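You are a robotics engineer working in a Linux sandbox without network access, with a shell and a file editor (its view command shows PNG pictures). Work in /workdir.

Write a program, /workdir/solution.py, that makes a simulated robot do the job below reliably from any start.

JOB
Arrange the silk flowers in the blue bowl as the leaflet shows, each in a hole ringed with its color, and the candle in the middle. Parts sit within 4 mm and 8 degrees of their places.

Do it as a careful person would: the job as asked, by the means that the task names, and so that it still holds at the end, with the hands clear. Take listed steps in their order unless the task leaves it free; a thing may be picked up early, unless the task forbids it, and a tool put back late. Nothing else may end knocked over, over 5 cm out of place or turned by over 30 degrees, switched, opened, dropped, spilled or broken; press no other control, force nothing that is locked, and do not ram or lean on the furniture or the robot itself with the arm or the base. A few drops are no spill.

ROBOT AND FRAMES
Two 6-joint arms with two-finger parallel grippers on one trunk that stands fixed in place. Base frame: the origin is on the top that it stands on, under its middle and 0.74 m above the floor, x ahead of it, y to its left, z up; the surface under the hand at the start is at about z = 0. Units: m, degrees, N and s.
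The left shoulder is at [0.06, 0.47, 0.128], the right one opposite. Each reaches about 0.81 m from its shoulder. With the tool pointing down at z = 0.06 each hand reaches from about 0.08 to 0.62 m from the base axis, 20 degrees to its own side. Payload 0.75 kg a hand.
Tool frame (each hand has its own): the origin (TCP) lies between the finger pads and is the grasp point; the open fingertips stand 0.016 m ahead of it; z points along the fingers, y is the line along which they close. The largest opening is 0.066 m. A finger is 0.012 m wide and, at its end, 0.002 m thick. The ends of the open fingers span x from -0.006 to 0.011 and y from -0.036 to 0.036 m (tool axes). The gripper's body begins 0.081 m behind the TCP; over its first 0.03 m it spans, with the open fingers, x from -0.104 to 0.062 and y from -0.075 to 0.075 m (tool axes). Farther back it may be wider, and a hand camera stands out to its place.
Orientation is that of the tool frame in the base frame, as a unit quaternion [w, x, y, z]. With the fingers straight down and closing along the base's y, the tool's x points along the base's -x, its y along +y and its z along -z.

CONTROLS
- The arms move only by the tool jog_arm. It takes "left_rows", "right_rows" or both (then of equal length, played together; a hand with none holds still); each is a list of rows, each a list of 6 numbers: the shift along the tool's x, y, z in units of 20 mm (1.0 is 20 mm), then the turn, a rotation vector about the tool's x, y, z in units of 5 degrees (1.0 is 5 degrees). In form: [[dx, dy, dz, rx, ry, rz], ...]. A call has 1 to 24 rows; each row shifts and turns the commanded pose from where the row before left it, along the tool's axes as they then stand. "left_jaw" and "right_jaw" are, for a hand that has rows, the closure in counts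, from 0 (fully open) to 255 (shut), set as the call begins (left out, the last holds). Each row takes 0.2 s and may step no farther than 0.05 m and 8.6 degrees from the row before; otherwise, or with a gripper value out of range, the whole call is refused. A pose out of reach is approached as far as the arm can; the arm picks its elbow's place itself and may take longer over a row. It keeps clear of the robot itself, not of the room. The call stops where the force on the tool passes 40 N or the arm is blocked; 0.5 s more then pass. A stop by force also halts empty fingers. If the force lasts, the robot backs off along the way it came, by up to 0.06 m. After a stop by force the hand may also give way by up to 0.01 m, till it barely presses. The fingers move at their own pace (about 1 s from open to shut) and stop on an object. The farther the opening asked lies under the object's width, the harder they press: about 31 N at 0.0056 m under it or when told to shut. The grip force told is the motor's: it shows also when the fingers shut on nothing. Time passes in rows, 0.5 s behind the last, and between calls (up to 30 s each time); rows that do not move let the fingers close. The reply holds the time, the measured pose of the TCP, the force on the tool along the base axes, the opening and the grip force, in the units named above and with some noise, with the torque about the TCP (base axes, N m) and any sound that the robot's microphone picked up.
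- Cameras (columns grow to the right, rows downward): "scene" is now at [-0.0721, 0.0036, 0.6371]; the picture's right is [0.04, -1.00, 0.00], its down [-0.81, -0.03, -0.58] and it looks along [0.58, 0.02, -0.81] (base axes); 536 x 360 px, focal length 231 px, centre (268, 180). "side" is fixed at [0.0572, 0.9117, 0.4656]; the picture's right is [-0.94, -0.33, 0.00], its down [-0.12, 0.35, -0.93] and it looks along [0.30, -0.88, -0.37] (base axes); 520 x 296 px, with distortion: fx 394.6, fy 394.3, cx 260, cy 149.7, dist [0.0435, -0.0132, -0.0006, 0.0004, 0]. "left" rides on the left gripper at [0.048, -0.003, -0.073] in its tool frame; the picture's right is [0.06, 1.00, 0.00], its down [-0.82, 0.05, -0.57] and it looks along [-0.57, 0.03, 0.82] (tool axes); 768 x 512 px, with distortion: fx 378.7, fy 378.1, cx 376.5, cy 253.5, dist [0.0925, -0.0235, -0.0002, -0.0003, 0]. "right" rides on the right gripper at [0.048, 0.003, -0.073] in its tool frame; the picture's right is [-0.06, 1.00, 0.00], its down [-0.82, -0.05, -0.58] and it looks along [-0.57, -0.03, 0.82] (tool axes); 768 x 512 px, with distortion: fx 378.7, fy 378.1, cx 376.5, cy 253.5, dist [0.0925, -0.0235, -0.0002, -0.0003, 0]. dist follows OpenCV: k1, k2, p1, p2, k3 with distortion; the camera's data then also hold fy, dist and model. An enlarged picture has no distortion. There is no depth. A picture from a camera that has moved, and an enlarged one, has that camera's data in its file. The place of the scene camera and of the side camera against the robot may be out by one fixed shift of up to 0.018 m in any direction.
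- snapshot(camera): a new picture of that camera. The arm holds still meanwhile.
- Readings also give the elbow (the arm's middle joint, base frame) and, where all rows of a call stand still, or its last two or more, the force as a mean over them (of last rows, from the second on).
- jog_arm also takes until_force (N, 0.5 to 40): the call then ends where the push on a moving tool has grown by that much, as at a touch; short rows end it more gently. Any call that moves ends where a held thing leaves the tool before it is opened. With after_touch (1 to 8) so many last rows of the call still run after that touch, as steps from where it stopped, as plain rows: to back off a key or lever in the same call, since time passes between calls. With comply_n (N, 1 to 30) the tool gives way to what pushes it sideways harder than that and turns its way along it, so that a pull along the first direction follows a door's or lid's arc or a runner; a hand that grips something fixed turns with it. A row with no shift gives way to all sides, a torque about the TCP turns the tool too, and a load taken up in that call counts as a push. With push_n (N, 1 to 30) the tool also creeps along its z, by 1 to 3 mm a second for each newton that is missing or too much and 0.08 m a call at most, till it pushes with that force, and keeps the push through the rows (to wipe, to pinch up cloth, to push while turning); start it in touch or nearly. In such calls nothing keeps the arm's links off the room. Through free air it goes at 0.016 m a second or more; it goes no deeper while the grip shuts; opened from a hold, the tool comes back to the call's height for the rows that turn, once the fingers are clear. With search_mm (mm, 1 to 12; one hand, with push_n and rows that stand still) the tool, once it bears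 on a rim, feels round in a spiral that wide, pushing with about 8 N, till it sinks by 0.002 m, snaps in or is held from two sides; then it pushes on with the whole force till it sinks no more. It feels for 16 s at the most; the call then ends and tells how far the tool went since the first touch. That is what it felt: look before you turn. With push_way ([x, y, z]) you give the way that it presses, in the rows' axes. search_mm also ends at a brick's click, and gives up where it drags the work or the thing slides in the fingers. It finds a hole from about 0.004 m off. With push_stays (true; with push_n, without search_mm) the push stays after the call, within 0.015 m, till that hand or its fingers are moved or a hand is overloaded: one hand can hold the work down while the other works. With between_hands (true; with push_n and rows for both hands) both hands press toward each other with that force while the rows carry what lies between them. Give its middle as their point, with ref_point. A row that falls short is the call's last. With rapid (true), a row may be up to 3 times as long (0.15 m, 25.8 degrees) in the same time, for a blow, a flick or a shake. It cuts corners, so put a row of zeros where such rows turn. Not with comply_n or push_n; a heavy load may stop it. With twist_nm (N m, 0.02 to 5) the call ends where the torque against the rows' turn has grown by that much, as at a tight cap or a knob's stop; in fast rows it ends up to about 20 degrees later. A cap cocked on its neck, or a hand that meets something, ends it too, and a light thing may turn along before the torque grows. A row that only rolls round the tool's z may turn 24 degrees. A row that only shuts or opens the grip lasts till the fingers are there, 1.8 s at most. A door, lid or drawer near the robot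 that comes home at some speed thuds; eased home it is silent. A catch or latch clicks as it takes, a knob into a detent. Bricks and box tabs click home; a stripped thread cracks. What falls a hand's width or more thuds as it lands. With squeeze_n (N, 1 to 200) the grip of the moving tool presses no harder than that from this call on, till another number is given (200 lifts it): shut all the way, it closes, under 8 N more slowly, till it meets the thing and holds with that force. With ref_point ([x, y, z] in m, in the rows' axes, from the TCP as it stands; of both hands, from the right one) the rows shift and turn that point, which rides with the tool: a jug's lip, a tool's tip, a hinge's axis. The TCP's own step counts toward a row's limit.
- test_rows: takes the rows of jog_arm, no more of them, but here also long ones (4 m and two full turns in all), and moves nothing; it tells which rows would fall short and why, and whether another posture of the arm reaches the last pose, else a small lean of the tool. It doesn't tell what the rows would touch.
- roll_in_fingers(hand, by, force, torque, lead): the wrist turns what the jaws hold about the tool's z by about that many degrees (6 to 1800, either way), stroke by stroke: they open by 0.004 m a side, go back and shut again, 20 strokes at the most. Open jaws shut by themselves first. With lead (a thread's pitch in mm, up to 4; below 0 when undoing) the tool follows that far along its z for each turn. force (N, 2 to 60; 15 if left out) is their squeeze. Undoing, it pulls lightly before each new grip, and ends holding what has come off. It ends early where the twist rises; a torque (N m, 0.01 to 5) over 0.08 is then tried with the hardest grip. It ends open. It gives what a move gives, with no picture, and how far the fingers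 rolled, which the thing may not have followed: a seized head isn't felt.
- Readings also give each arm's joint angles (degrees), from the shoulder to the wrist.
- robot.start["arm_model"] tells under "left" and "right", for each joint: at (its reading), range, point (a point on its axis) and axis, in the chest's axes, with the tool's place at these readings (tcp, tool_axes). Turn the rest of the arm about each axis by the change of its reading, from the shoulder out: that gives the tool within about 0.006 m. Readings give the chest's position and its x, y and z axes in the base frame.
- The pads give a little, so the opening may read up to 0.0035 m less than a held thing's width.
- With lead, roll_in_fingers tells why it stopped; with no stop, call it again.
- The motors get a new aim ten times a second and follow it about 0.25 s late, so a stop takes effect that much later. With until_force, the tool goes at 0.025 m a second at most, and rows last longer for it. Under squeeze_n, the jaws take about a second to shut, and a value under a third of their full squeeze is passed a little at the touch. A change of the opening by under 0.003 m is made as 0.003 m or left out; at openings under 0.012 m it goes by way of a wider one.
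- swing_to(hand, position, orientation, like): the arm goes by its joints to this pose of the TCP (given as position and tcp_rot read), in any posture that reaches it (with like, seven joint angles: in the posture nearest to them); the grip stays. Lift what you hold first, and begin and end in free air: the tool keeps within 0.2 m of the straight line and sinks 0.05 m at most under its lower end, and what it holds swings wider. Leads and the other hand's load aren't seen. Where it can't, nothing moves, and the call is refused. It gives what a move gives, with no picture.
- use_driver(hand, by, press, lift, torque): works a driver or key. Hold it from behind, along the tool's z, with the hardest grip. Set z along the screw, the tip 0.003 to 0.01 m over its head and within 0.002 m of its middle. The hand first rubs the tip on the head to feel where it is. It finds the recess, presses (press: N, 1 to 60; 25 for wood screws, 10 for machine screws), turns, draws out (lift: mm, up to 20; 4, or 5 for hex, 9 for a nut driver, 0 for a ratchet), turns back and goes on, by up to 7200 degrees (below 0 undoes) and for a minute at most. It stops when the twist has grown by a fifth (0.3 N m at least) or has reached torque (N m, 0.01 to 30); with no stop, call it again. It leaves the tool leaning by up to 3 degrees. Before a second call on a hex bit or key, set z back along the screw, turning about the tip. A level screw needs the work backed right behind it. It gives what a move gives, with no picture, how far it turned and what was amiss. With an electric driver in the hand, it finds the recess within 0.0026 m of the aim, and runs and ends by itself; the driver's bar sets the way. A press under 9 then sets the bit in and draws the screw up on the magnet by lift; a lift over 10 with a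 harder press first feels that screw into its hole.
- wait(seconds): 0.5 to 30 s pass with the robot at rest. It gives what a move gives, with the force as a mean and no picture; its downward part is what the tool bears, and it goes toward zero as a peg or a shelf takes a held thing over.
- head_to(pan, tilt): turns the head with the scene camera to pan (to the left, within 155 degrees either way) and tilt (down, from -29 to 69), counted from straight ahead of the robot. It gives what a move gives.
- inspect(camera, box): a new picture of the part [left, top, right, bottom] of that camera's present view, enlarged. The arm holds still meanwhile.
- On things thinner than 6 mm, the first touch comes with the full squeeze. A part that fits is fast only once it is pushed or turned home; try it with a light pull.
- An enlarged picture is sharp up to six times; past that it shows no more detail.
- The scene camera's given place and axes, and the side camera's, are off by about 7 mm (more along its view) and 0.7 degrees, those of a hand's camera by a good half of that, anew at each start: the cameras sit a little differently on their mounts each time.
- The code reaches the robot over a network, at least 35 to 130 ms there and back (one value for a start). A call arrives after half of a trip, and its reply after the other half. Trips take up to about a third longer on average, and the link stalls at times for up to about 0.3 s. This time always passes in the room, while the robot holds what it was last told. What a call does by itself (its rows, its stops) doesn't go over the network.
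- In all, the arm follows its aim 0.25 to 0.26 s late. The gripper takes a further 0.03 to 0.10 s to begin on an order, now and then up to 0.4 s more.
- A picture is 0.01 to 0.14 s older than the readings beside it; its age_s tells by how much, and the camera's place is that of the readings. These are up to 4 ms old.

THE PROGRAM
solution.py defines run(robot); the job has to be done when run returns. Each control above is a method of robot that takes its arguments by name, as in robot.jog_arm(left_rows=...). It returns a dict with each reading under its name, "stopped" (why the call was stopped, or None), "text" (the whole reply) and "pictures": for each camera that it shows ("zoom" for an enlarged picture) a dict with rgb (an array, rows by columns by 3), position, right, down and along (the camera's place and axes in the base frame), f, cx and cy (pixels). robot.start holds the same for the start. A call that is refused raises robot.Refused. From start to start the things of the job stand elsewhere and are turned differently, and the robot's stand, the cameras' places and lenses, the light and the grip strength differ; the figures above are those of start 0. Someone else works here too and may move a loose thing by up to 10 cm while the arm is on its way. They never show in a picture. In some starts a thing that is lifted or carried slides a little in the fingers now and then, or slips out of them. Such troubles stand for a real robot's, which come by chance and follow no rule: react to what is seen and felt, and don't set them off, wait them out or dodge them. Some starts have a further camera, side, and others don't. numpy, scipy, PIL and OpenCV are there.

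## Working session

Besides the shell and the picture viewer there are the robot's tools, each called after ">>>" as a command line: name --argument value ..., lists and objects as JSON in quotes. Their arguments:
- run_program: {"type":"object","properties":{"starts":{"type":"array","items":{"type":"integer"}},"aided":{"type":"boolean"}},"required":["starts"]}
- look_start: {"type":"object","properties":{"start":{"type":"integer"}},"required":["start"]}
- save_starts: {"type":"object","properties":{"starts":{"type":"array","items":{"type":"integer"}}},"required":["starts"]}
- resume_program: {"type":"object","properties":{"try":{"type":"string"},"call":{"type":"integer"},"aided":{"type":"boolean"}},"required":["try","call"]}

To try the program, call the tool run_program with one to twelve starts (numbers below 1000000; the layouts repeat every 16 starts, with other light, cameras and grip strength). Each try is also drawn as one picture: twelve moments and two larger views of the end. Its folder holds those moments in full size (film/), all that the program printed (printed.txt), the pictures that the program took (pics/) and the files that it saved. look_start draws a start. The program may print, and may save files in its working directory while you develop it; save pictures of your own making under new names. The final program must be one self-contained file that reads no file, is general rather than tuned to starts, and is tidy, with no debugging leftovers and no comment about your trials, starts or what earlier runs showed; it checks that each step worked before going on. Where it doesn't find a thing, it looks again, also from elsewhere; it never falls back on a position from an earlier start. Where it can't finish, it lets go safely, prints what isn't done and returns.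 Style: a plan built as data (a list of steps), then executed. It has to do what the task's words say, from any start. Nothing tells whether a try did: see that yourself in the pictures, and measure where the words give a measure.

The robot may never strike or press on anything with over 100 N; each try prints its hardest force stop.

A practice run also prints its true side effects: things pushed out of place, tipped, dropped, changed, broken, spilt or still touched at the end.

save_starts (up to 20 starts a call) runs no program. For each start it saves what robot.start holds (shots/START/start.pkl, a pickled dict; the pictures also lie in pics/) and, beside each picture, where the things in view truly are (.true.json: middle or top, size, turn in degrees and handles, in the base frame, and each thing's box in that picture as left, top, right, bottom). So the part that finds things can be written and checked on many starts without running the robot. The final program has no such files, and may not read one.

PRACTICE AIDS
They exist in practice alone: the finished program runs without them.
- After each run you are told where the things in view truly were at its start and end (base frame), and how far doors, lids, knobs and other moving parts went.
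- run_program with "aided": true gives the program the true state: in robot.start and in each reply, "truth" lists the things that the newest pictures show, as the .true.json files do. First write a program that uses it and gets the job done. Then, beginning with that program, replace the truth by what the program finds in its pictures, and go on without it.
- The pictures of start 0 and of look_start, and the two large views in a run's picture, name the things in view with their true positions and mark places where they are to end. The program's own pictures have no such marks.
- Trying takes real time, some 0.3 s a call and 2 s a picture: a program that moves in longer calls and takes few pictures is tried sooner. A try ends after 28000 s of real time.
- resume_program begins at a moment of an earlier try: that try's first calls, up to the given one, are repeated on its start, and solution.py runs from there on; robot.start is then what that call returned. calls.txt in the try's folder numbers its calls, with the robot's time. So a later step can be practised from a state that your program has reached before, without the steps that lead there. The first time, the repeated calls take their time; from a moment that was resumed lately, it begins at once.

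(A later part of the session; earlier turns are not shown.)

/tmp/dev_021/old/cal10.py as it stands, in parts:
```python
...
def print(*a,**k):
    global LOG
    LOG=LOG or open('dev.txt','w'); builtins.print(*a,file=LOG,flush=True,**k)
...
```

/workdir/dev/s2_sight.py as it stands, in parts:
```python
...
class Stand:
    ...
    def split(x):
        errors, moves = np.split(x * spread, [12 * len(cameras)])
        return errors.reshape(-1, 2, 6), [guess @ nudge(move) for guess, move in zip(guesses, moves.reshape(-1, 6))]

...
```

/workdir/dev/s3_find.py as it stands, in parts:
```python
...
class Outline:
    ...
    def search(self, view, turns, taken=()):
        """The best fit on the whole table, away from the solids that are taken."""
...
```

```bash
cd /workdir/dev; cat > fails.py <<'EOF'
import re,glob,sys
for f in sorted(glob.glob(f'../runs/{sys.argv[1]}_start*/dev.txt')):
    L=[re.sub(r' +',' ',l.rstrip()) for l in open(f)]
    for i,l in enumerate(L):
        if 'SETBACK' in l and re.search(sys.argv[2],l):
            j=max(k for k in range(i) if 'errand' in L[k] or 'STEP' in L[k])
            print('==',f.split('/')[2][-2:],l[:110])
            c=[x for x in L[max(0,j-6):j] if ' close ' in x or ' holder ' in x]
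            for x in c[-3:]+[L[j]]+[x for x in L[j:i] if 'advance' in x or 'grip' in x or 'STOPPED' in x][-3:]: print('   ',re.sub(r'\|\d+\|\d+s','',x)[:135])
EOF
python fails.py 022 "keeps the f\|did not close|keeps the f|did not close|force on"
```

```text
== 64 [245|278|436s] SETBACK Setback('the fingers did not close on the white chrysanthemum')
    [233] close chrys mid [0.428 0.292 0.017] axis [-0.37 -0.91 0.17] fit [1. 0.99 0.73] score 48 ERR [3.5 2.6 1.5] dtilt 2.1
    [233] errand left lean -90 at 0.102 hole 0 [0.4116 0.2528 0.0238]
    [242] advance -6 [-1.3 1.1 0.5] [-2.3 1.2 0.9] [ 0.1 -0. 0.2 0.1 -0. 0.2] 0.0
    [243] advance 0 [-0.3 -0. 0.4] [-2.2 2.5 0.8] [-0.1 0. 0.2 0.5 -0.3 -0.2] -0.1
    [244] grip 0.0 0.036
== 64 [404|451|721s] SETBACK Setback('something keeps the fingers from the red rose')
    [394] holder [ 0.433 -0.128] moved [-0.4 1.4] -0.1 ERR [12.6 2. ]
    [394] close rose mid [ 0.517 -0.244 0.014] axis [-0.48 0.86 0.19] fit [0.62 0.5 1. ] score 44 ERR [12.8 6.4 0.6] dtilt 0.3
    [394] errand right lean 75 at 0.103 hole 180 [ 0.496 -0.2068 0.0216]
    [402] advance -16 [1.2 0.3 0.8] [ 5.7 2.7 -1. ] [ 0. -0.4 0.9 -0.1 -0.6 0. ] -1.8
    [403] advance -6 [ 1.3 0.1 -6.3] [2. 2.5 3.9] [ 0. -0.8 0.3 -0.1 0.1 0.1] 3.1
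    [404] advance 0 [ 1.3 0.2 -10.4] [1.2 1. 6.3] [ 0.1 -1. -0.2 -0.1 0.6 0.2] 5.5
== 64 [578|652|1043s] SETBACK Setback('the fingers did not close on the red rose')
    [567] holder [ 0.434 -0.112] moved [16.2 -0.8] -1.4 ERR [13.7 18.4]
    [567] close rose mid [ 0.517 -0.243 0.013] axis [-0.5 0.85 0.16] fit [0.96 0.98 1. ] score 42 ERR [11.5 7.4 -0. ] dtilt 1.7
    [567] errand right lean -120 at 0.103 hole None [ 0.4951 -0.206 0.0199]
    [575] advance -6 [ 2.1 1.3 -3.1] [0.7 0.2 0.2] [ 0. -0.2 -0.5 -0.1 0.3 -0. ] 0.2
    [576] advance 0 [ 0.7 0.7 -2. ] [1.4 0. 1.4] [-0. -0.1 -0.2 -0.1 0.1 -0.2] 1.4
    [577] grip 0.0067 0.032
== 65 [242|275|449s] SETBACK Setback('something keeps the fingers from the white chrysanthemum')
    [233] holder [ 0.221 -0.103] moved [11.1 10.5] -3.2 ERR [-10.8 13.6]
    [233] close chrys mid [ 0.259 -0.285 0.016] axis [-0.98 0.02 0.2 ] fit [1. 1. 0.43] score 45 ERR [-3.4 -2. 0.2] dtilt 0.7
    [233] errand right lean 60 at 0.102 hole 240 [ 0.2169 -0.2843 0.0237]
    [241] advance -16 [-0.1 0.3 -0.5] [-0.4 -0.1 1.2] [ 0.1 -0.3 0.2 -0.3 -0.1 0.5] 0.2
    [242] advance -6 [ 0.8 1.4 -2.6] [-10. -12.2 21. ] [ 0.1 -0.7 -0.1 -0.2 0.9 0.4] 20.0
== 65 [292|333|537s] SETBACK Setback('something keeps the fingers from the white chrysanthemum')
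    [283] holder [ 0.23 -0.109] moved [5.1 2.8] -0.8 ERR [-3.1 5.7]
    [283] close chrys mid [ 0.258 -0.284 0.017] axis [-0.98 0.04 0.19] fit [1. 0.93 0.62] score 46 ERR [-4.1 -1.2 1.2] dtilt 0.8
    [283] errand right lean 60 at 0.102 hole 240 [ 0.2162 -0.2823 0.024 ]
    [291] advance -16 [ 0. -0.7 -0.8] [-0.1 0.9 1.1] [ 0.3 -0.2 0. -0.3 0.1 0.6] 1.2
    [292] advance -6 [ 1.1 -0.2 -2.8] [-6.6 -7.4 15.8] [ 0.4 -0.8 -0. -0.4 0.5 0.5] 15.9
== 65 [341|390|631s] SETBACK Setback('the right arm was stopped on its way (stopped in row 5 (right hand): the force
    [333] holder [ 0.238 -0.106] moved [ 9.1 -0.4] -1.1 ERR [4.9 9.4]
    [333] close chrys mid [ 0.259 -0.282 0.015] axis [-0.98 0. 0.18] fit [1. 1. 0.67] score 51 ERR [-2.8 -1.7 -0.9] dtilt 1.6
    [333] errand right lean 45 at 0.102 hole 240 [ 0.2174 -0.2817 0.0228]
    [340] advance -16 [ 0. -0.8 -1.8] [-3.4 -1.5 6.2] [ 0.6 -0.1 -0.1 -0.1 0.6 0.5] 4.8
    [341] STOPPED stopped in row 5 (right hand): the force on the tool passed its limit at 42 N (the readings are from after the stop); the
== 65 [391|448|732s] SETBACK Setback('something keeps the fingers from the white chrysanthemum')
    [382] holder [ 0.24 -0.101] moved [11.9 -3.2] 2.4 ERR [ 4.9 10.8]
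    [382] close chrys mid [ 0.26 -0.279 0.016] axis [-0.98 0.01 0.2 ] fit [1. 1. 0.55] score 46 ERR [-3.5 -0.6 0.5] dtilt 0.5
    [382] errand right lean -60 at 0.102 hole 240 [ 0.2179 -0.2781 0.0238]
    [390] advance -16 [ 0.6 0.1 -0.5] [-0.7 0.4 2.4] [-0.1 0. -0.3 0.4 0.4 -0.6] 1.4
    [391] advance -6 [ 0.5 1.2 -3.4] [ -9.5 -12.3 22.1] [ 0. -1. 0.1 0.2 0.7 -0.1] 21.1
== 69 [568|645|1019s] SETBACK Setback('something keeps the fingers from the red rose')
    [559] holder [ 0.36 -0.262] moved [-3.2 0.9] 1.7 ERR [-3. -4.1]
    [559] close rose mid [ 0.426 -0.2 0.015] axis [-0.22 0.95 0.2 ] fit [1. 0.99 1. ] score 59 ERR [-3. -1.6 1.8] dtilt -0.8
    [559] errand right lean 60 at 0.103 hole 180 [ 0.4165 -0.1586 0.0223]
    [567] advance -16 [-0.3 0.8 -3.5] [ 3. 3.9 -0.2] [ 0.2 -0.2 -0.3 0. 0.3 -0.1] -0.2
    [568] advance -6 [ 0.1 2.1 -8. ] [0.7 2.1 3.5] [ 0.3 -0.8 -0.1 0.1 0.3 -0.1] 3.5
== 69 [620|705|1114s] SETBACK Setback('the fingers did not close on the red rose')
    [609] holder [ 0.362 -0.26 ] moved [-3.3 -2.6] 0.3 ERR [-0.7 -1.8]
    [609] close rose mid [ 0.43 -0.203 0.017] axis [-0.26 0.93 0.25] fit [1. 0.99 1. ] score 58 ERR [-3.9 -2.7 4.1] dtilt -3.4
    [609] errand right lean -60 at 0.103 hole 180 [ 0.419 -0.1625 0.0234]
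    [618] advance 0 [-0. 1.6 -4.7] [1.9 3. 1.8] [ 0.2 -0.6 0.1 0.1 0.1 -0. ] 2.1
    [619] STOPPED stopped in row 6 (right hand): the held thing left the tool; the commanded pose is now the measured one
    [619] grip 0.0 0.032
== 70 [277|318|494s] SETBACK Setback('something keeps the fingers from the white chrysanthemum')
    [268] close chrys mid [0.555 0.154 0.02 ] axis [0.84 0.53 0.09] fit [0.3 0.19 0.56] score 18 ERR [ 14.9 -193.3 4.3] dtilt 6.8
    [268] close chrys mid [ 0.428 -0.148 0.066] axis [0. 0. 1.] fit [-0.35 0. 0.81] score 5 ERR [ 248.4 -181.6 -39. ] dtilt -26.7
    [268] errand left lean -115 at 0.033 hole None [0.5908 0.1762 0.0236]
    [276] advance -16 [-1. -2.6 -0.2] [-4.9 4.4 0.7] [ 0.1 -0.2 0.4 0. 0.4 0.2] 1.8
    [277] advance -6 [ 0.7 1.4 -7.9] [-6.2 3.6 5.9] [ 0.6 -0.5 -0.1 -0.5 0.7 0.1] 7.0
== 73 [246|278|458s] SETBACK Setback('the fingers did not close on the white chrysanthemum')
    [232] close chrys mid [0.506 0.037 0.016] axis [-0.09 0.98 0.18] fit [0.9 0.86 0.76] score 51 ERR [ 0.8 -0.4 -0.5] dtilt 1.7
    [232] errand left lean 30 at 0.102 hole 120 [0.5019 0.0782 0.0232]
    [243] advance -6 [ 1.8 -1.8 1.4] [-3.4 1.5 1.3] [ 0.2 0.3 -0.8 -0.4 -0.1 0.5] -0.1
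    [244] advance 0 [-1.4 -1.3 0. ] [-2.3 2. 0.8] [-0.1 0.3 -0.5 -0.5 0.3 0.4] -0.6
    [245] grip 0.0 0.036
== 73 [303|343|572s] SETBACK Setback('the fingers did not close on the white chrysanthemum')
    [291] close chrys mid [0.506 0.008 0.016] axis [-0. 0.98 0.17] fit [0.85 0.79 0.61] score 46 ERR [ 0.8 -0.6 -0.4] dtilt 2.0
    [291] close chrys mid [0.607 0.013 0.062] axis [-0.26 0.62 0.74] fit [0.36 0. 0.56] score 9 ERR [102.5 4.2 46.4] dtilt -35.5
    [291] errand left lean 45 at 0.102 hole 120 [0.5056 0.0502 0.023 ]
    [300] advance -6 [ 4.6 -0.7 -1.6] [-3.3 1.3 1.4] [ 0.2 -0.3 -0. 0.4 -0.4 -0.3] 2.4
    [301] advance 0 [ 4.8 0.2 -3.4] [-3.5 3.2 3. ] [ 0.2 -0.4 -0.3 -0. 0.3 -0.3] 4.0
    [302] grip 0.0 0.036
== 73 [577|639|1100s] SETBACK Setback('something keeps the fingers from the yellow tulip')
    [568] close tulip mid [ 0.503 -0.296 0.011] axis [ 0.17 -0.98 0.09] fit [0.99 0.99 0.91] score 55 ERR [ 0.7 -0.1 0.4] dtilt 0.0
    [568] errand right lean 45 at 0.158 hole 150 [ 0.5146 -0.3633 0.0164]
    [575] advance -16 [ 2.6 2.5 -6. ] [ 1. -0.2 0.6] [-0.2 -0.6 -0.3 0. 0.1 -0.1] 3.1
    [576] advance -6 [ 6.2 2.6 -5.6] [ 1.6 -1.2 1.1] [ 0.2 -1.1 0. 0. -0.3 -0.2] 3.6
    [577] advance 0 [ 6.1 1.8 -7.5] [ 1. -0.5 0.1] [ 0.1 -1.4 0.2 -0.2 -0.3 0.1] 2.6
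```

```bash
cd /workdir/dev; ls; wc -l s*.py; cat s1_base.py
```

```text
build.py
col1.py
ed.py
exp_appr.py
exp_hyst.py
fails.py
feas.py
lint.py
load.py
old
pics.py
s1_base.py
s2_sight.py
s3_find.py
s4_cell.py
s5_plan.py
s6_job.py
s9_dev.py
sheet.py
show.sh
t0.py
t53.py
tbowl.py
tdiag.py
tgrip.py
thold.py
tivory.py
tplan.py
tprobe.py
tprobe2.py
tsticks.py
   625 s1_base.py
   258 s2_sight.py
   293 s3_find.py
   318 s4_cell.py
   232 s5_plan.py
   349 s6_job.py
    60 s9_dev.py
     8 sheet.py
  2143 total
"""Builds the silk flower centerpiece: frog into the bowl, nine flowers into the frog, then the candle.

The arms and cameras are first calibrated on the frog's coloured rings.  Every flower is then found
in the pictures, taken by its head, measured in the hand and pushed into its hole along the hole's axis.
"""
from contextlib import suppress
from copy import copy
from dataclasses import dataclass, field, replace
from functools import cached_property

import cv2
import numpy as np
from scipy.ndimage import maximum_filter
from scipy.optimize import least_squares, linear_sum_assignment
from scipy.sparse.csgraph import dijkstra
from scipy.spatial.transform import Rotation

cv2.setNumThreads(1)
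UP = np.array([0.0, 0.0, 1.0])
FAR = 3.0
TABLE_LOW, TABLE_HIGH = np.array([-0.04, -0.66]), np.array([0.76, 0.68])
RNG = np.random.default_rng(0)


class Setback(Exception):
    """A step went wrong in a way that a new look and a new try may mend."""


# ---------------------------------------------------------------- the parts

@dataclass(frozen=True)
class Kind:
    """A stick-shaped part. Lengths run along its axis from the end that goes into the frog."""
    name: str
    length: float
    stem_radius: float
    bare: float          # the stem has no leaves up to here
    head: float          # middle of the head, where the part is held
    head_radius: float
    head_half: float     # half of the head's length
    grip_width: float    # opening that is read when the head is held
    lying_slope: float   # rise of the axis, in degrees, when the part lies on the table
    stem_colour: str
    head_colour: str


MUM = Kind("white chrysanthemum", 0.119, 0.00325, 0.045, 0.102, 0.022, 0.015, 0.036, 12, "green", "white")
ROSE = Kind("red rose", 0.120, 0.00325, 0.045, 0.103, 0.020, 0.016, 0.032, 11, "green", "red")
TULIP = Kind("yellow tulip", 0.179, 0.00325, 0.092, 0.158, 0.016, 0.021, 0.023, 5, "green", "yellow")
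CANDLE = Kind("candle", 0.190, 0.0095, 0.165, 0.165, 0.008, 0.020, 0.013, 0, "ivory", "ivory")
KINDS = (MUM, ROSE, TULIP, CANDLE)

FROG_RADIUS, FROG_HEIGHT, CUP_RADIUS, CUP_HEIGHT = 0.0555, 0.030, 0.0145, 0.024
RING_INNER, RING_OUTER = 0.0065, 0.0092
BOWL_RADIUS, BOWL_HEIGHT, BOWL_FLOOR = 0.083, 0.071, 0.047
SEATED_HEIGHT = BOWL_FLOOR + FROG_HEIGHT
HOLDER_LENGTHS, HOLDER_WIDTH, HOLDER_HEIGHT = (0.204, 0.272), 0.064, 0.035
LEAFLET_WIDTH, LEAFLET_HEIGHT, LEAFLET_LEAN = 0.42, 0.29, np.radians(24)


@dataclass(frozen=True)
class Hole:
    """A hole of the frog, in the frame of the frog's top."""
    kind: Kind
    bearing: float
    radius: float
    lean: float
    height: float = 0.0
    depth: float = 0.028

    def frame(self):
        """Frame at the mouth, with z pointing out of the hole."""
        turn = rot_z(np.radians(self.bearing))
        return pose(turn @ rot_y(np.radians(self.lean)), turn @ [self.radius, 0, self.height])


RINGED_HOLES = [Hole(kind, first + 120 * k, radius, lean)
                for kind, first, radius, lean in ((MUM, 0, 0.0445, 24), (ROSE, 60, 0.0445, 24), (TULIP, 30, 0.025, 12))
                for k in range(3)]
HOLES = RINGED_HOLES + [Hole(CANDLE, 0, 0, 0, CUP_HEIGHT, 0.026)]


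# ---------------------------------------------------------------- geometry (all of it works on stacks, too)

def rot_about(angle, i, j):
    angle = np.asarray(angle, float)
    out = np.zeros(angle.shape + (3, 3))
    out[..., 3 - i - j, 3 - i - j] = 1
    out[..., i, i] = out[..., j, j] = np.cos(angle)
    out[..., j, i] = np.sin(angle)
    out[..., i, j] = -out[..., j, i]
    return out


def rot_x(angle):
    return rot_about(angle, 1, 2)


def rot_y(angle):
    return rot_about(angle, 2, 0)


def rot_z(angle):
    return rot_about(angle, 0, 1)


def pose(rotation=np.eye(3), position=(0.0, 0.0, 0.0)):
    rotation, position = np.asarray(rotation, float), np.asarray(position, float)
    out = np.zeros(np.broadcast_shapes(rotation.shape[:-2], position.shape[:-1]) + (4, 4))
    out[..., :3, :3], out[..., :3, 3], out[..., 3, 3] = rotation, position, 1
    return out


def shift(x=0.0, y=0.0, z=0.0):
    return pose(position=np.stack(np.broadcast_arrays(x, y, z), -1))


def nudge(six):
    """Pose made of a shift and a rotation vector."""
    return pose(cv2.Rodrigues(np.array(six[3:], float))[0], six[:3])


def inverse(frame):
    back = np.swapaxes(frame[..., :3, :3], -1, -2)
    return pose(back, -(back @ frame[..., :3, 3:])[..., 0])


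def apply(frame, points):
    return np.asarray(points, float) @ np.swapaxes(frame[..., :3, :3], -1, -2) + frame[..., None, :3, 3]


def norm(vectors):
    return np.sqrt(np.sum(np.square(vectors), -1))


def unit(vectors):
    return np.asarray(vectors, float) / (norm(vectors)[..., None] + 1e-12)


def angle_between(a, b):
    return np.degrees(np.arccos(np.clip(np.sum(unit(a) * unit(b), -1), -1, 1)))


def direction(bearing, rise=0.0):
    bearing, rise = np.broadcast_arrays(bearing, rise)
    return np.stack([np.cos(rise) * np.cos(bearing), np.cos(rise) * np.sin(bearing), np.sin(rise)], -1)


def frame_along(position, z, x_hint=(0.01, 0.003, 1.0)):
    """Frame with the given z axis whose x axis is as near as can be to the hint."""
    z = unit(z)
    x = unit(x_hint - z * np.sum(z * x_hint, -1)[..., None])
    return pose(np.stack([x, np.cross(z, x), np.broadcast_to(z, x.shape)], -1), position)


def grid(*axes):
    """All combinations of the values on the axes, as one flat array for each axis."""
    return [a.ravel() for a in np.meshgrid(*axes, indexing="ij")]


def corners(middle, half):
    return np.asarray(middle) + np.stack(grid(*[(-1, 1)] * 3), -1) * half


def circle(middle, radius):
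    return middle + direction(np.arange(8) * np.pi / 4) * radius


# ---------------------------------------------------------------- solids and the model of the table

class Cylinder:
    def __init__(self, a, b, radius):
        a, b = np.asarray(a, float), np.asarray(b, float)
        self.middle, self.axis, self.half, self.radius = (a + b) / 2, unit(b - a), norm(b - a) / 2, radius
        self.reach = np.hypot(self.half, radius)

    def distance(self, points):
        offset = points - self.middle
        along = offset @ self.axis
        out = np.sqrt(np.maximum(np.einsum("ij,ij->i", offset, offset) - along * along, 0)) - self.radius
        over = np.abs(along) - self.half
        return np.minimum(np.maximum(out, over), 0) + np.hypot(np.maximum(out, 0), np.maximum(over, 0))

    def span(self, eye, rays):
        """Distances along the unit rays at which they go in and come out."""
        start = eye - self.middle
        along, way = start @ self.axis, rays @ self.axis + 1e-9
        a, b = 1 - way * way + 1e-8, np.sum(rays * start, -1) - along * way
        root = np.sqrt(np.maximum(b * b - a * (norm(start) ** 2 - along * along - self.radius ** 2), 0))
        cap = self.half / np.abs(way)
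        return np.maximum((-b - root) / a, -along / way - cap), np.minimum((-b + root) / a, -along / way + cap)


class Box:
    def __init__(self, frame, size):
        self.frame, self.half = frame, np.asarray(size) / 2
        self.middle, self.reach = frame[:3, 3], norm(self.half)

    def distance(self, points):
        out = np.abs((points - self.middle) @ self.frame[:3, :3]) - self.half
        return np.minimum(out.max(-1), 0) + norm(np.maximum(out, 0))

    def span(self, eye, rays):
        """Distances along the unit rays at which they go in and come out."""
        start, way = (eye - self.middle) @ self.frame[:3, :3], rays @ self.frame[:3, :3] + 1e-9
        side = self.half / np.abs(way)
        return (-start / way - side).max(-1), (-start / way + side).min(-1)


def upright(position, low, high, radius):
    return Cylinder([position[0], position[1], low], [position[0], position[1], high], radius)


def gaps(points, solids, limit=0.1):
    """Distance of each point from the nearest solid, up to the limit."""
    flat = points.reshape(-1, 3)
    out, square = np.full(len(flat), limit), np.einsum("ij,ij->i", flat, flat)
    for solid in solids:
        near = np.flatnonzero(square - 2 * flat @ solid.middle < (solid.reach + limit) ** 2 - solid.middle @ solid.middle)
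        if len(near):
            out[near] = np.minimum(out[near], solid.distance(flat[near]))
    return out.reshape(points.shape[:-1])


def ranges(eye, rays, solids):
    """How far each unit ray gets before it meets one of the solids."""
    out = np.full(rays.shape[:-1], FAR)
    for solid in solids:
        near, far = solid.span(eye, rays)
        out = np.where((near < far) & (far > 0), np.minimum(out, near), out)
    return out


@dataclass(eq=False)
class Stick:
    """A flower or the candle: its lower end and the direction from there to its head."""
    kind: Kind
    tip: np.ndarray
    axis: np.ndarray
    score: float = 0.0
    fit: np.ndarray = None    # how well its stem, its lower end and its head fit the pictures (0 to 1)

    def at(self, along):
        return self.tip + np.multiply.outer(along, self.axis)

    @property
    def head(self):
        return self.at(self.kind.head)

    def frame(self):
        return frame_along(self.tip, self.axis)

    def moved(self, frame):
        return replace(self, tip=apply(frame, [self.tip])[0], axis=frame[:3, :3] @ self.axis)

    def solids(self):
        kind = self.kind
        neck = self.at(kind.head - kind.head_half)
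        return [Cylinder(self.tip, neck, kind.stem_radius), Cylinder(neck, self.at(kind.length), kind.head_radius)]

    def balls(self, count=9):
        """Rows of x, y, z and radius: so many for the stem and one for the head."""
        kind = self.kind
        along = np.linspace(kind.stem_radius, kind.head - kind.head_half, count)
        return np.vstack([np.c_[self.at(along), np.full(count, kind.stem_radius)], np.r_[self.head, kind.head_radius]])


def frog_solids(frog):
    top, axis = frog[:3, 3], frog[:3, 2]
    return [Cylinder(top - axis * FROG_HEIGHT, top, FROG_RADIUS), Cylinder(top, top + axis * CUP_HEIGHT, CUP_RADIUS)]


def seated(hole, frog):
    """The part of that hole as it stands when it is home."""
    mouth = frog @ hole.frame()
    return Stick(hole.kind, mouth[:3, 3] - mouth[:3, 2] * hole.depth, mouth[:3, 2])


@dataclass
class Table:
    """What is known of the things on the table."""
    bowl: np.ndarray = None      # x and y of its middle
    frog: np.ndarray = None      # frame of its top
    leaflet: np.ndarray = None   # frame at the middle of its lower edge, x pointing behind it
    holders: list = field(default_factory=list)
    loose: list = field(default_factory=list)
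    filled: list = field(default_factory=list)
    tried: set = field(default_factory=set)    # holes into which a part has been pushed, with or without success

    def bowl_solids(self):
        if self.bowl is None:
            return []
        return [upright(self.bowl, 0.045, BOWL_HEIGHT, BOWL_RADIUS), upright(self.bowl, 0, 0.045, 0.062)]

    def leaflet_solids(self):
        if self.leaflet is None:
            return []
        panel = self.leaflet @ pose(rot_y(LEAFLET_LEAN)) @ shift(0.02, 0, LEAFLET_HEIGHT / 2)
        return [Box(panel, (0.04, LEAFLET_WIDTH, LEAFLET_HEIGHT)),
                Box(self.leaflet @ shift(0.14, 0, 0.07), (0.14, LEAFLET_WIDTH, 0.14))]

    @property
    def frog_seated(self):
        return (self.frog is not None and abs(self.frog[2, 3] - SEATED_HEIGHT) < 0.01
                and angle_between(self.frog[:3, 2], UP) < 3.5 and norm(self.frog[:2, 3] - self.bowl) < 0.01)

    def placed(self):
        return [seated(hole, self.frog) for hole in self.filled]

    def empty(self, kind):
        return [hole for hole in HOLES if hole.kind is kind and hole not in self.filled]

    def fixed_solids(self):
        return self.holders + self.leaflet_solids() + self.bowl_solids() + ([] if self.frog is None else frog_solids(self.frog))

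    def loose_solids(self, without=None):
        return [solid for stick in self.loose if stick is not without for solid in stick.solids()]

    def built_solids(self):
        return self.fixed_solids() + [solid for stick in self.placed() for solid in stick.solids()]

    def solids(self):
        return self.built_solids() + self.loose_solids()


# ---------------------------------------------------------------- the arms

UPPER_ARM, UPPER_BEND, FOREARM, HAND = np.hypot(0.3, 0.06), np.arctan2(0.06, 0.3), 0.3, 0.1997
JOINT_LOW = np.radians([-60, -60, 28, -168, 14, -168])     # inside the real ranges and off the singular postures
JOINT_HIGH = np.radians([150, 66, 170, 168, 120, 168])
JOINT_COST = np.array([1.0, 1.0, 0.8, 0.4, 0.4, 0.3])
PARKED = np.radians([0, -35, 85, 0, 100, 0])
FULL_OPENING = 0.066
STILL = [0.0] * 6
FAST, BRISK, CAREFUL, SLOW, CREEP = 0.045, 0.015, 0.01, 0.006, 0.003    # the tool's way in one row
SLACK = np.radians([0.28, 0.62, 0.1, 0.1, 0.1, 0.2])     # friction makes a joint trail its command by at least this
RUN_UP = np.radians([1.2, 1.8, 1.6, 2.0, 1.6, 1.8])
PAD = np.array([0.002, 0.0, 0.003])    # where a held thing's axis should pass, in the tool frame

# Balls that cover a finger (x, y beyond the pad, z, radius) and the rest of the hand (x, y, z, radius).
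FINGER_BALLS = np.array([(x, y, z, r) for xs, y, z, r in (
    ((0.000, 0.006), 0.001, 0.014, 0.002), ((-0.002, 0.006), 0.003, 0.007, 0.003),
    ((-0.004, 0.007), 0.0045, 0.0, 0.004), ((-0.007, 0.007), 0.0075, -0.01, 0.006),
    ((-0.009, 0.009), 0.011, -0.022, 0.008), ((-0.012, 0.010), 0.015, -0.036, 0.011),
    ((-0.017, 0.017), 0.016, -0.051, 0.013), ((-0.009, 0.009), 0.016, -0.068, 0.013)) for x in xs])
BRACKET_BALLS = np.array([(-0.088, -0.008, -0.116, 0.023), (-0.088, 0.008, -0.116, 0.023), (-0.055, 0, -0.125, 0.024)])
BODY_BALLS = np.array([(x, y, -0.089, 0.018) for x in (-0.014, 0.01) for y in np.linspace(-0.065, 0.065, 6)]
                      + [(0.05, 0, -0.081, 0.015), (-0.01, 0, -0.12, 0.034), (-0.01, 0, -0.16, 0.038)])
ROBOT_SOLIDS = [Cylinder([0.02, 0, 0], [-0.06, 0, 0.3], 0.032), upright((0.02, 0), 0, 0.025, 0.052)] + [
    solid for y in (-0.47, 0.47) for solid in (upright((0.06, y), 0, 0.02, 0.11), upright((0.06, y), 0, 0.15, 0.075),
                                               Box(shift(-0.07, y, 0.04), (0.14, 0.12, 0.08)))]
KEEP_OUT = [Cylinder([-0.06, 0, 0.3], [-0.13, 0, 0.7], 0.07)] + [upright((0.06, y), 0, 0.095, 0.112) for y in (-0.47, 0.47)]
ROOM_LOW, ROOM_HIGH = np.array([-0.2, -0.76]), np.array([0.8, 0.78])


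def hand_balls(opening, load=None):
    finger = FINGER_BALLS + [0, opening / 2, 0, 0]
    return np.vstack([BRACKET_BALLS, BODY_BALLS, finger, finger * [1, -1, 1, 1]] + ([] if load is None else [load]))


def finger_solids(tool, opening):
    return [Box(tool @ shift(0.001, side * (opening + thick) / 2, (back + front) / 2), (wide, thick + 0.004, front - back))
            for side in (-1, 1) for back, front, wide, thick in
            ((0.003, 0.019, 0.024, 0.007), (-0.012, 0.003, 0.032, 0.014), (-0.07, -0.012, 0.05, 0.026))]


class Kinematics:
    def __init__(self, name):
        self.name = name
        self.sign = -1.0 if name == "left" else 1.0
        self.shoulder = np.array([0.06, -0.47 * self.sign, 0.128])

    def chain(self, q):
        """Tool pose, elbow and wrist."""
        waist = rot_z(self.sign * q[..., 0])
        elbow = self.shoulder + (waist @ rot_y(q[..., 1] + UPPER_BEND))[..., 2] * UPPER_ARM
        forearm = waist @ rot_y(q[..., 1] + q[..., 2])
        wrist = elbow + forearm[..., 2] * FOREARM
        tool = forearm @ rot_z(self.sign * q[..., 3]) @ rot_y(q[..., 4]) @ rot_z(self.sign * q[..., 5])
        return pose(tool, wrist + tool[..., 2] * HAND), elbow, wrist

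    def forward(self, q):
        return self.chain(q)[0]

    def backward(self, tool):
        """Joint angles with the elbow up and the wrist bent down. Out of reach, the elbow comes out straight."""
        wrist = tool[..., :3, 3] - tool[..., :3, 2] * HAND - self.shoulder
        waist = np.arctan2(wrist[..., 1], wrist[..., 0])
        bend = np.arccos(np.clip((norm(wrist) ** 2 - UPPER_ARM ** 2 - FOREARM ** 2) / (2 * UPPER_ARM * FOREARM), -1, 1))
        upper = (np.arctan2(norm(wrist[..., :2]), wrist[..., 2])
                 - np.arctan2(FOREARM * np.sin(bend), UPPER_ARM + FOREARM * np.cos(bend)))
        rest = np.swapaxes(rot_z(waist) @ rot_y(upper + bend), -1, -2) @ tool[..., :3, :3]
        return np.stack([self.sign * waist, upper - UPPER_BEND, bend + UPPER_BEND,
                         self.sign * np.arctan2(rest[..., 1, 2], rest[..., 0, 2]),
                         np.arccos(np.clip(rest[..., 2, 2], -1, 1)),
                         self.sign * np.arctan2(rest[..., 2, 1], -rest[..., 2, 0])], -1)

    def balls(self, q, hand):
        """Middles and radii of the balls that cover the hand and the arm."""
        tool, elbow, wrist = self.chain(q)
        links = [elbow + (wrist - elbow) * t for t in np.linspace(0, 1, 7)] + [(elbow * 3 + self.shoulder) / 4]
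        return (np.concatenate([apply(tool, hand[:, :3]), np.stack(links, -2)], -2),
                np.r_[hand[:, 3], 0.055, np.full(6, 0.038), 0.05])

    def solids(self, q, opening):
        tool, elbow, wrist = self.chain(q)
        return [Cylinder(self.shoulder, elbow, 0.06), Cylinder(elbow, wrist, 0.05), *finger_solids(tool, opening),
                Box(tool @ shift(-0.002, 0, -0.09), (0.05, 0.17, 0.05)), Box(tool @ shift(-0.02, 0, -0.15), (0.18, 0.08, 0.18))]

    def clearance(self, q, hand, solids, tip_weight=1):
        """Least gap between the arm in these postures and the solids, the room and the arm itself.

        The gap between the fingertips and the table counts tip_weight times.
        """
        middles, radii = self.balls(q, hand)
        gap = np.minimum(gaps(middles, solids), np.minimum(ROOM_HIGH - middles[..., :2], middles[..., :2] - ROOM_LOW).min(-1))
        gap = np.minimum(gap - radii, (middles[..., 2] - radii) * np.where(radii < 0.007, tip_weight, 1))
        wrist, elbow = middles[..., -2:-1, :], middles[..., -8:-7, :]
        bracket = middles[..., :len(BRACKET_BALLS), :]
        forearm = segment_distance(bracket, elbow, wrist) - BRACKET_BALLS[:, 3] - 0.01
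        upper_arm = segment_distance(middles[..., :len(hand), :], self.shoulder, elbow) - hand[:, 3] - 0.045
        return np.minimum(gap.min(-1), np.minimum(forearm.min(-1), upper_arm.min(-1)))


def segment_distance(points, a, b):
    along = np.clip(np.sum((points - a) * (b - a), -1) / np.sum((b - a) ** 2, -1), 0, 1)
    return norm(points - a - along[..., None] * (b - a))


def joint_room(q):
    """How far, in degrees, a posture is from its nearest joint limit."""
    return np.degrees(np.minimum(q - JOINT_LOW, JOINT_HIGH - q).min(-1))


def stroke_room(q):
    """The same for strokes (postures along the last but one axis); none if a joint would wrap round on the way."""
    return np.where(np.abs(np.diff(q, axis=-2)).max((-1, -2)) < 0.8, joint_room(q).min(-1), -1.0)


def effort(a, b):
    return norm((a - b) * JOINT_COST)


def find_path(arm, start, goal, hand, solids, margin):
    """Postures from start to goal between which straight joint moves keep the margin, or None."""
    ends = np.array([start, goal])
    room = np.minimum(arm.clearance(ends, hand, solids) - 0.002, margin)

    def free(a, b):
        q = np.linspace(a, b, int(effort(a, b) / 0.025) + 2)
        needed = np.minimum(margin, np.minimum(room[0] + 0.04 * effort(q, start), room[1] + 0.04 * effort(q, goal)))
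        return np.all(arm.clearance(q, hand, solids) >= needed)

    if free(start, goal):
        return [goal]
    tools = arm.forward(ends)
    ways_out = [step for d in (0.05, 0.1, 0.17) for step in (shift(z=d) @ tools, tools @ shift(z=-d))]
    for count in (25, 60):
        aside = [shift(*RNG.normal((0, 0, 0.07), 0.05)) @ tools for _ in range(count // 3)]
        between = start + (goal - start) * RNG.uniform(0, 1, (count, 1))
        between += RNG.normal([0, -0.3, -0.1, 0, 0, 0], [0.2, 0.25, 0.3, 0.3, 0.3, 0.3], (count, 6))
        nodes = np.vstack([*arm.backward(np.array(ways_out + aside)), ends - [0, 0.4, 0, 0, 0, 0], between, PARKED])
        nodes = np.clip(nodes, JOINT_LOW, JOINT_HIGH)
        nodes = np.vstack([ends, nodes[arm.clearance(nodes, hand, solids) > margin]])
        cost = effort(nodes[:, None], nodes) + 0.15
        checked = set()
        for _ in range(8 * count):
            before = dijkstra(cost, indices=1, return_predecessors=True)[1]
            if before[0] < 0:
                break
            path = [0]
            while path[-1] != 1:
                path.append(before[path[-1]])
            for edge in zip(path, path[1:]):
                if edge not in checked and not free(*nodes[list(edge)]):
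                    cost[edge] = cost[edge[::-1]] = 0
                    break
                checked.add(edge)
            else:
                return list(nodes[path[1:]])
    return None


class Arm(Kinematics):
    """Drives one arm. Postures are true ones: what the motors read plus the calibrated offsets."""

    def __init__(self, robot, name):
        super().__init__(name)
        self.robot = robot
        self.offset = np.zeros(6)    # true minus read joint angles
        self.heading = np.zeros(6)   # which way each joint went last
        self.lag = np.zeros(6)       # how far the joints trail beyond their slack, from sag and friction
        self.jaw = None
        self.load = None             # balls that cover what the hand holds
        self.astray = True           # the pose that the robot aims at is only roughly known
        self.take(robot.start)
        self.command = self.read_pose

    def take(self, reply):
        w, x, y, z = reply[self.name + "_tcp_rot"]
        self.read_pose = pose(Rotation.from_quat([x, y, z, w]).as_matrix(), reply[self.name + "_position"])
        self.joints = list(reply[self.name + "_joint angles"])
        self.opening = reply[self.name + "_gripper_width"]
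        self.force = np.array(reply[self.name + "_force"])

    @property
    def q(self):
        return self.backward(self.read_pose) + self.offset

    @property
    def tool(self):
        return self.forward(self.q)

    def hand(self):
        return hand_balls(self.opening, self.load)

    def take_bearings(self):
        """Commands the present pose outright, so that the rows that follow start from a known one."""
        here = self.read_pose
        x, y, z, w = Rotation.from_matrix(here[:3, :3]).as_quat().tolist()
        with suppress(self.robot.Refused):
            self.take(self.robot.swing_to(hand=self.name, position=here[:3, 3].tolist(), orientation=[w, x, y, z], like=self.joints))
            self.command, self.heading, self.lag, self.astray = here, np.zeros(6), np.zeros(6), False
            log('   bearings', self.name, ((self.read_pose - here)[:3, 3] * 1000).round(1))  #DEV

    def row_to(self, target):
        step = inverse(self.command) @ target
        self.command = target
        return np.r_[step[:3, 3] / 0.02, Rotation.from_matrix(step[:3, :3]).as_rotvec(degrees=True) / 5].tolist()

    def send(self, rows, **options):
        """Plays the rows; tells why they were stopped, if they were."""
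        for first in range(0, len(rows), 24):
            reply = self.robot.jog_arm(**{self.name + "_rows": rows[first:first + 24]}, **options)
            self.take(reply)
            self.astray |= "out of reach" in reply["text"]
            if reply["stopped"]:
                self.command, self.heading, self.lag, self.jaw = self.read_pose, np.zeros(6), np.zeros(6), None
                return reply["stopped"]
        return None

    def rows_through(self, postures, step, rests=0):
        """Rows for straight joint moves through the postures, in which the tool goes at most one step.

        Where a joint turns back, a row of its own first takes up the slack.
        """
        rows, last = [], self.backward(self.command)
        for q in postures:
            q = q - self.offset + self.lag
            way = q + SLACK * self.heading - last
            heading = np.where(np.abs(way) > SLACK, np.sign(way), self.heading)
            if np.any(heading[:2] != self.heading[:2]) and step < FAST:
                last = last + SLACK * (heading - self.heading)
                rows.append(self.row_to(self.forward(last)))
            self.heading, q = heading, q + SLACK * heading
            tools = self.forward(np.linspace(last, q, 13))
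            moves = inverse(tools[:-1]) @ tools[1:]
            turn = np.degrees(Rotation.from_matrix(moves[:, :3, :3]).magnitude().max())
            count = int(12 * max(norm(moves[:, :3, 3]).max() / step, turn / min(8.0, step * 300))) + 1
            rows += [self.row_to(tool) for tool in self.forward(np.linspace(last, q, count + 1)[1:])] + [STILL] * rests
            last = q
        return rows

    def play(self, rows):
        stopped = self.send(rows + [STILL])
        if stopped:
            raise Setback(f"the {self.name} arm was stopped on its way ({stopped})")

    def move(self, postures, step, rests=0):
        self.play(self.rows_through(postures, step, rests))

    def learn(self, wanted, gain=1.0):
        """Adds what the arm fell short of the wanted posture to all further commands."""
        self.lag = np.clip(self.lag + gain * (wanted - self.q), -0.09, 0.09)

    def approach(self, start, goal, onward, solids):
        """Goes from start to goal in ever shorter moves, each of which makes up for what the last fell short.

        Where there is room, every joint takes a run-up longer than its friction's dead band, the way that it has to go onward.
        """
        longest = goal - np.sign(onward - goal) * np.maximum(np.abs(goal - start), RUN_UP)
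        run_ups = np.linspace(longest, start, 5)
        room = self.clearance(run_ups, self.hand(), solids)
        run_up, borne = run_ups[np.argmax(room >= min(room[-1], 0.006))], self.force[2]
        for gains in ((1.0, 0.7, 0.5), (0.6, 0.5, 0.4), (0.6, 0.5, 0.4)):
            rows = self.rows_through([run_up], BRISK, rests=1)
            for left, gain in zip((0.3, 0.14, 0.0), gains):
                wanted = goal + left * (run_up - goal)
                self.play(rows + self.rows_through([wanted], SLOW))
                if self.force[2] - borne > 12:
                    raise Setback(f"something is in the way of the {self.name} hand")
                self.learn(wanted, gain)
                rows = []
                log('   approach', ((self.tool - self.forward(wanted))[:3, 3] * 1000).round(1), np.degrees(self.q - wanted).round(2), 'lag', np.degrees(self.lag).round(2), 'way', np.degrees(goal - run_up).round(1), self.force[2] - borne)  #DEV
            if norm((self.tool - self.forward(goal))[:3, 3]) < 0.0035:
                return
        raise Setback(f"the {self.name} hand does not get to where it should")

    def advance(self, tool, way, distances, firmness):
        """Shifts the tool from that pose down along the way, by each distance in turn, and steers against drift.

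        It has met something where it hardly gets on, and the millimetres that it trails by and the newtons
        that bear it up add up to the firmness. Tells how far it got, and whether it met something.
        """
        def reached():
            return (self.tool - tool)[:3, 3] @ way

        borne = self.force[2]
        for distance in distances:
            before, wanted = reached(), self.backward(shift(*way * distance) @ tool)
            self.move([wanted], CREEP)
            log('   advance', round(distance * 1000), (((self.tool - tool)[:3, 3] - way * distance) @ frame_along(way, way)[:3, :3] * 1000).round(1), self.force, np.degrees(self.q - wanted).round(1), round(self.force[2] - borne, 1))  #DEV
            trail, push = distance - reached(), self.force[2] - borne
            if (trail > reached() - before or push > 10) and 1000 * trail + push > firmness:
                return reached(), True
            self.learn(wanted, 0.5 if push < 3 else 0.0)
        return reached(), False

    def grip(self, opening):
        """Moves the fingers; tells why they were stopped, if they were."""
        jaw = int(np.clip(round(255 * (1 - opening / FULL_OPENING)), 0, 255))
        if jaw == self.jaw:
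            return None
        self.jaw = jaw
        return self.send([STILL] * 6, **{self.name + "_jaw": jaw})
```

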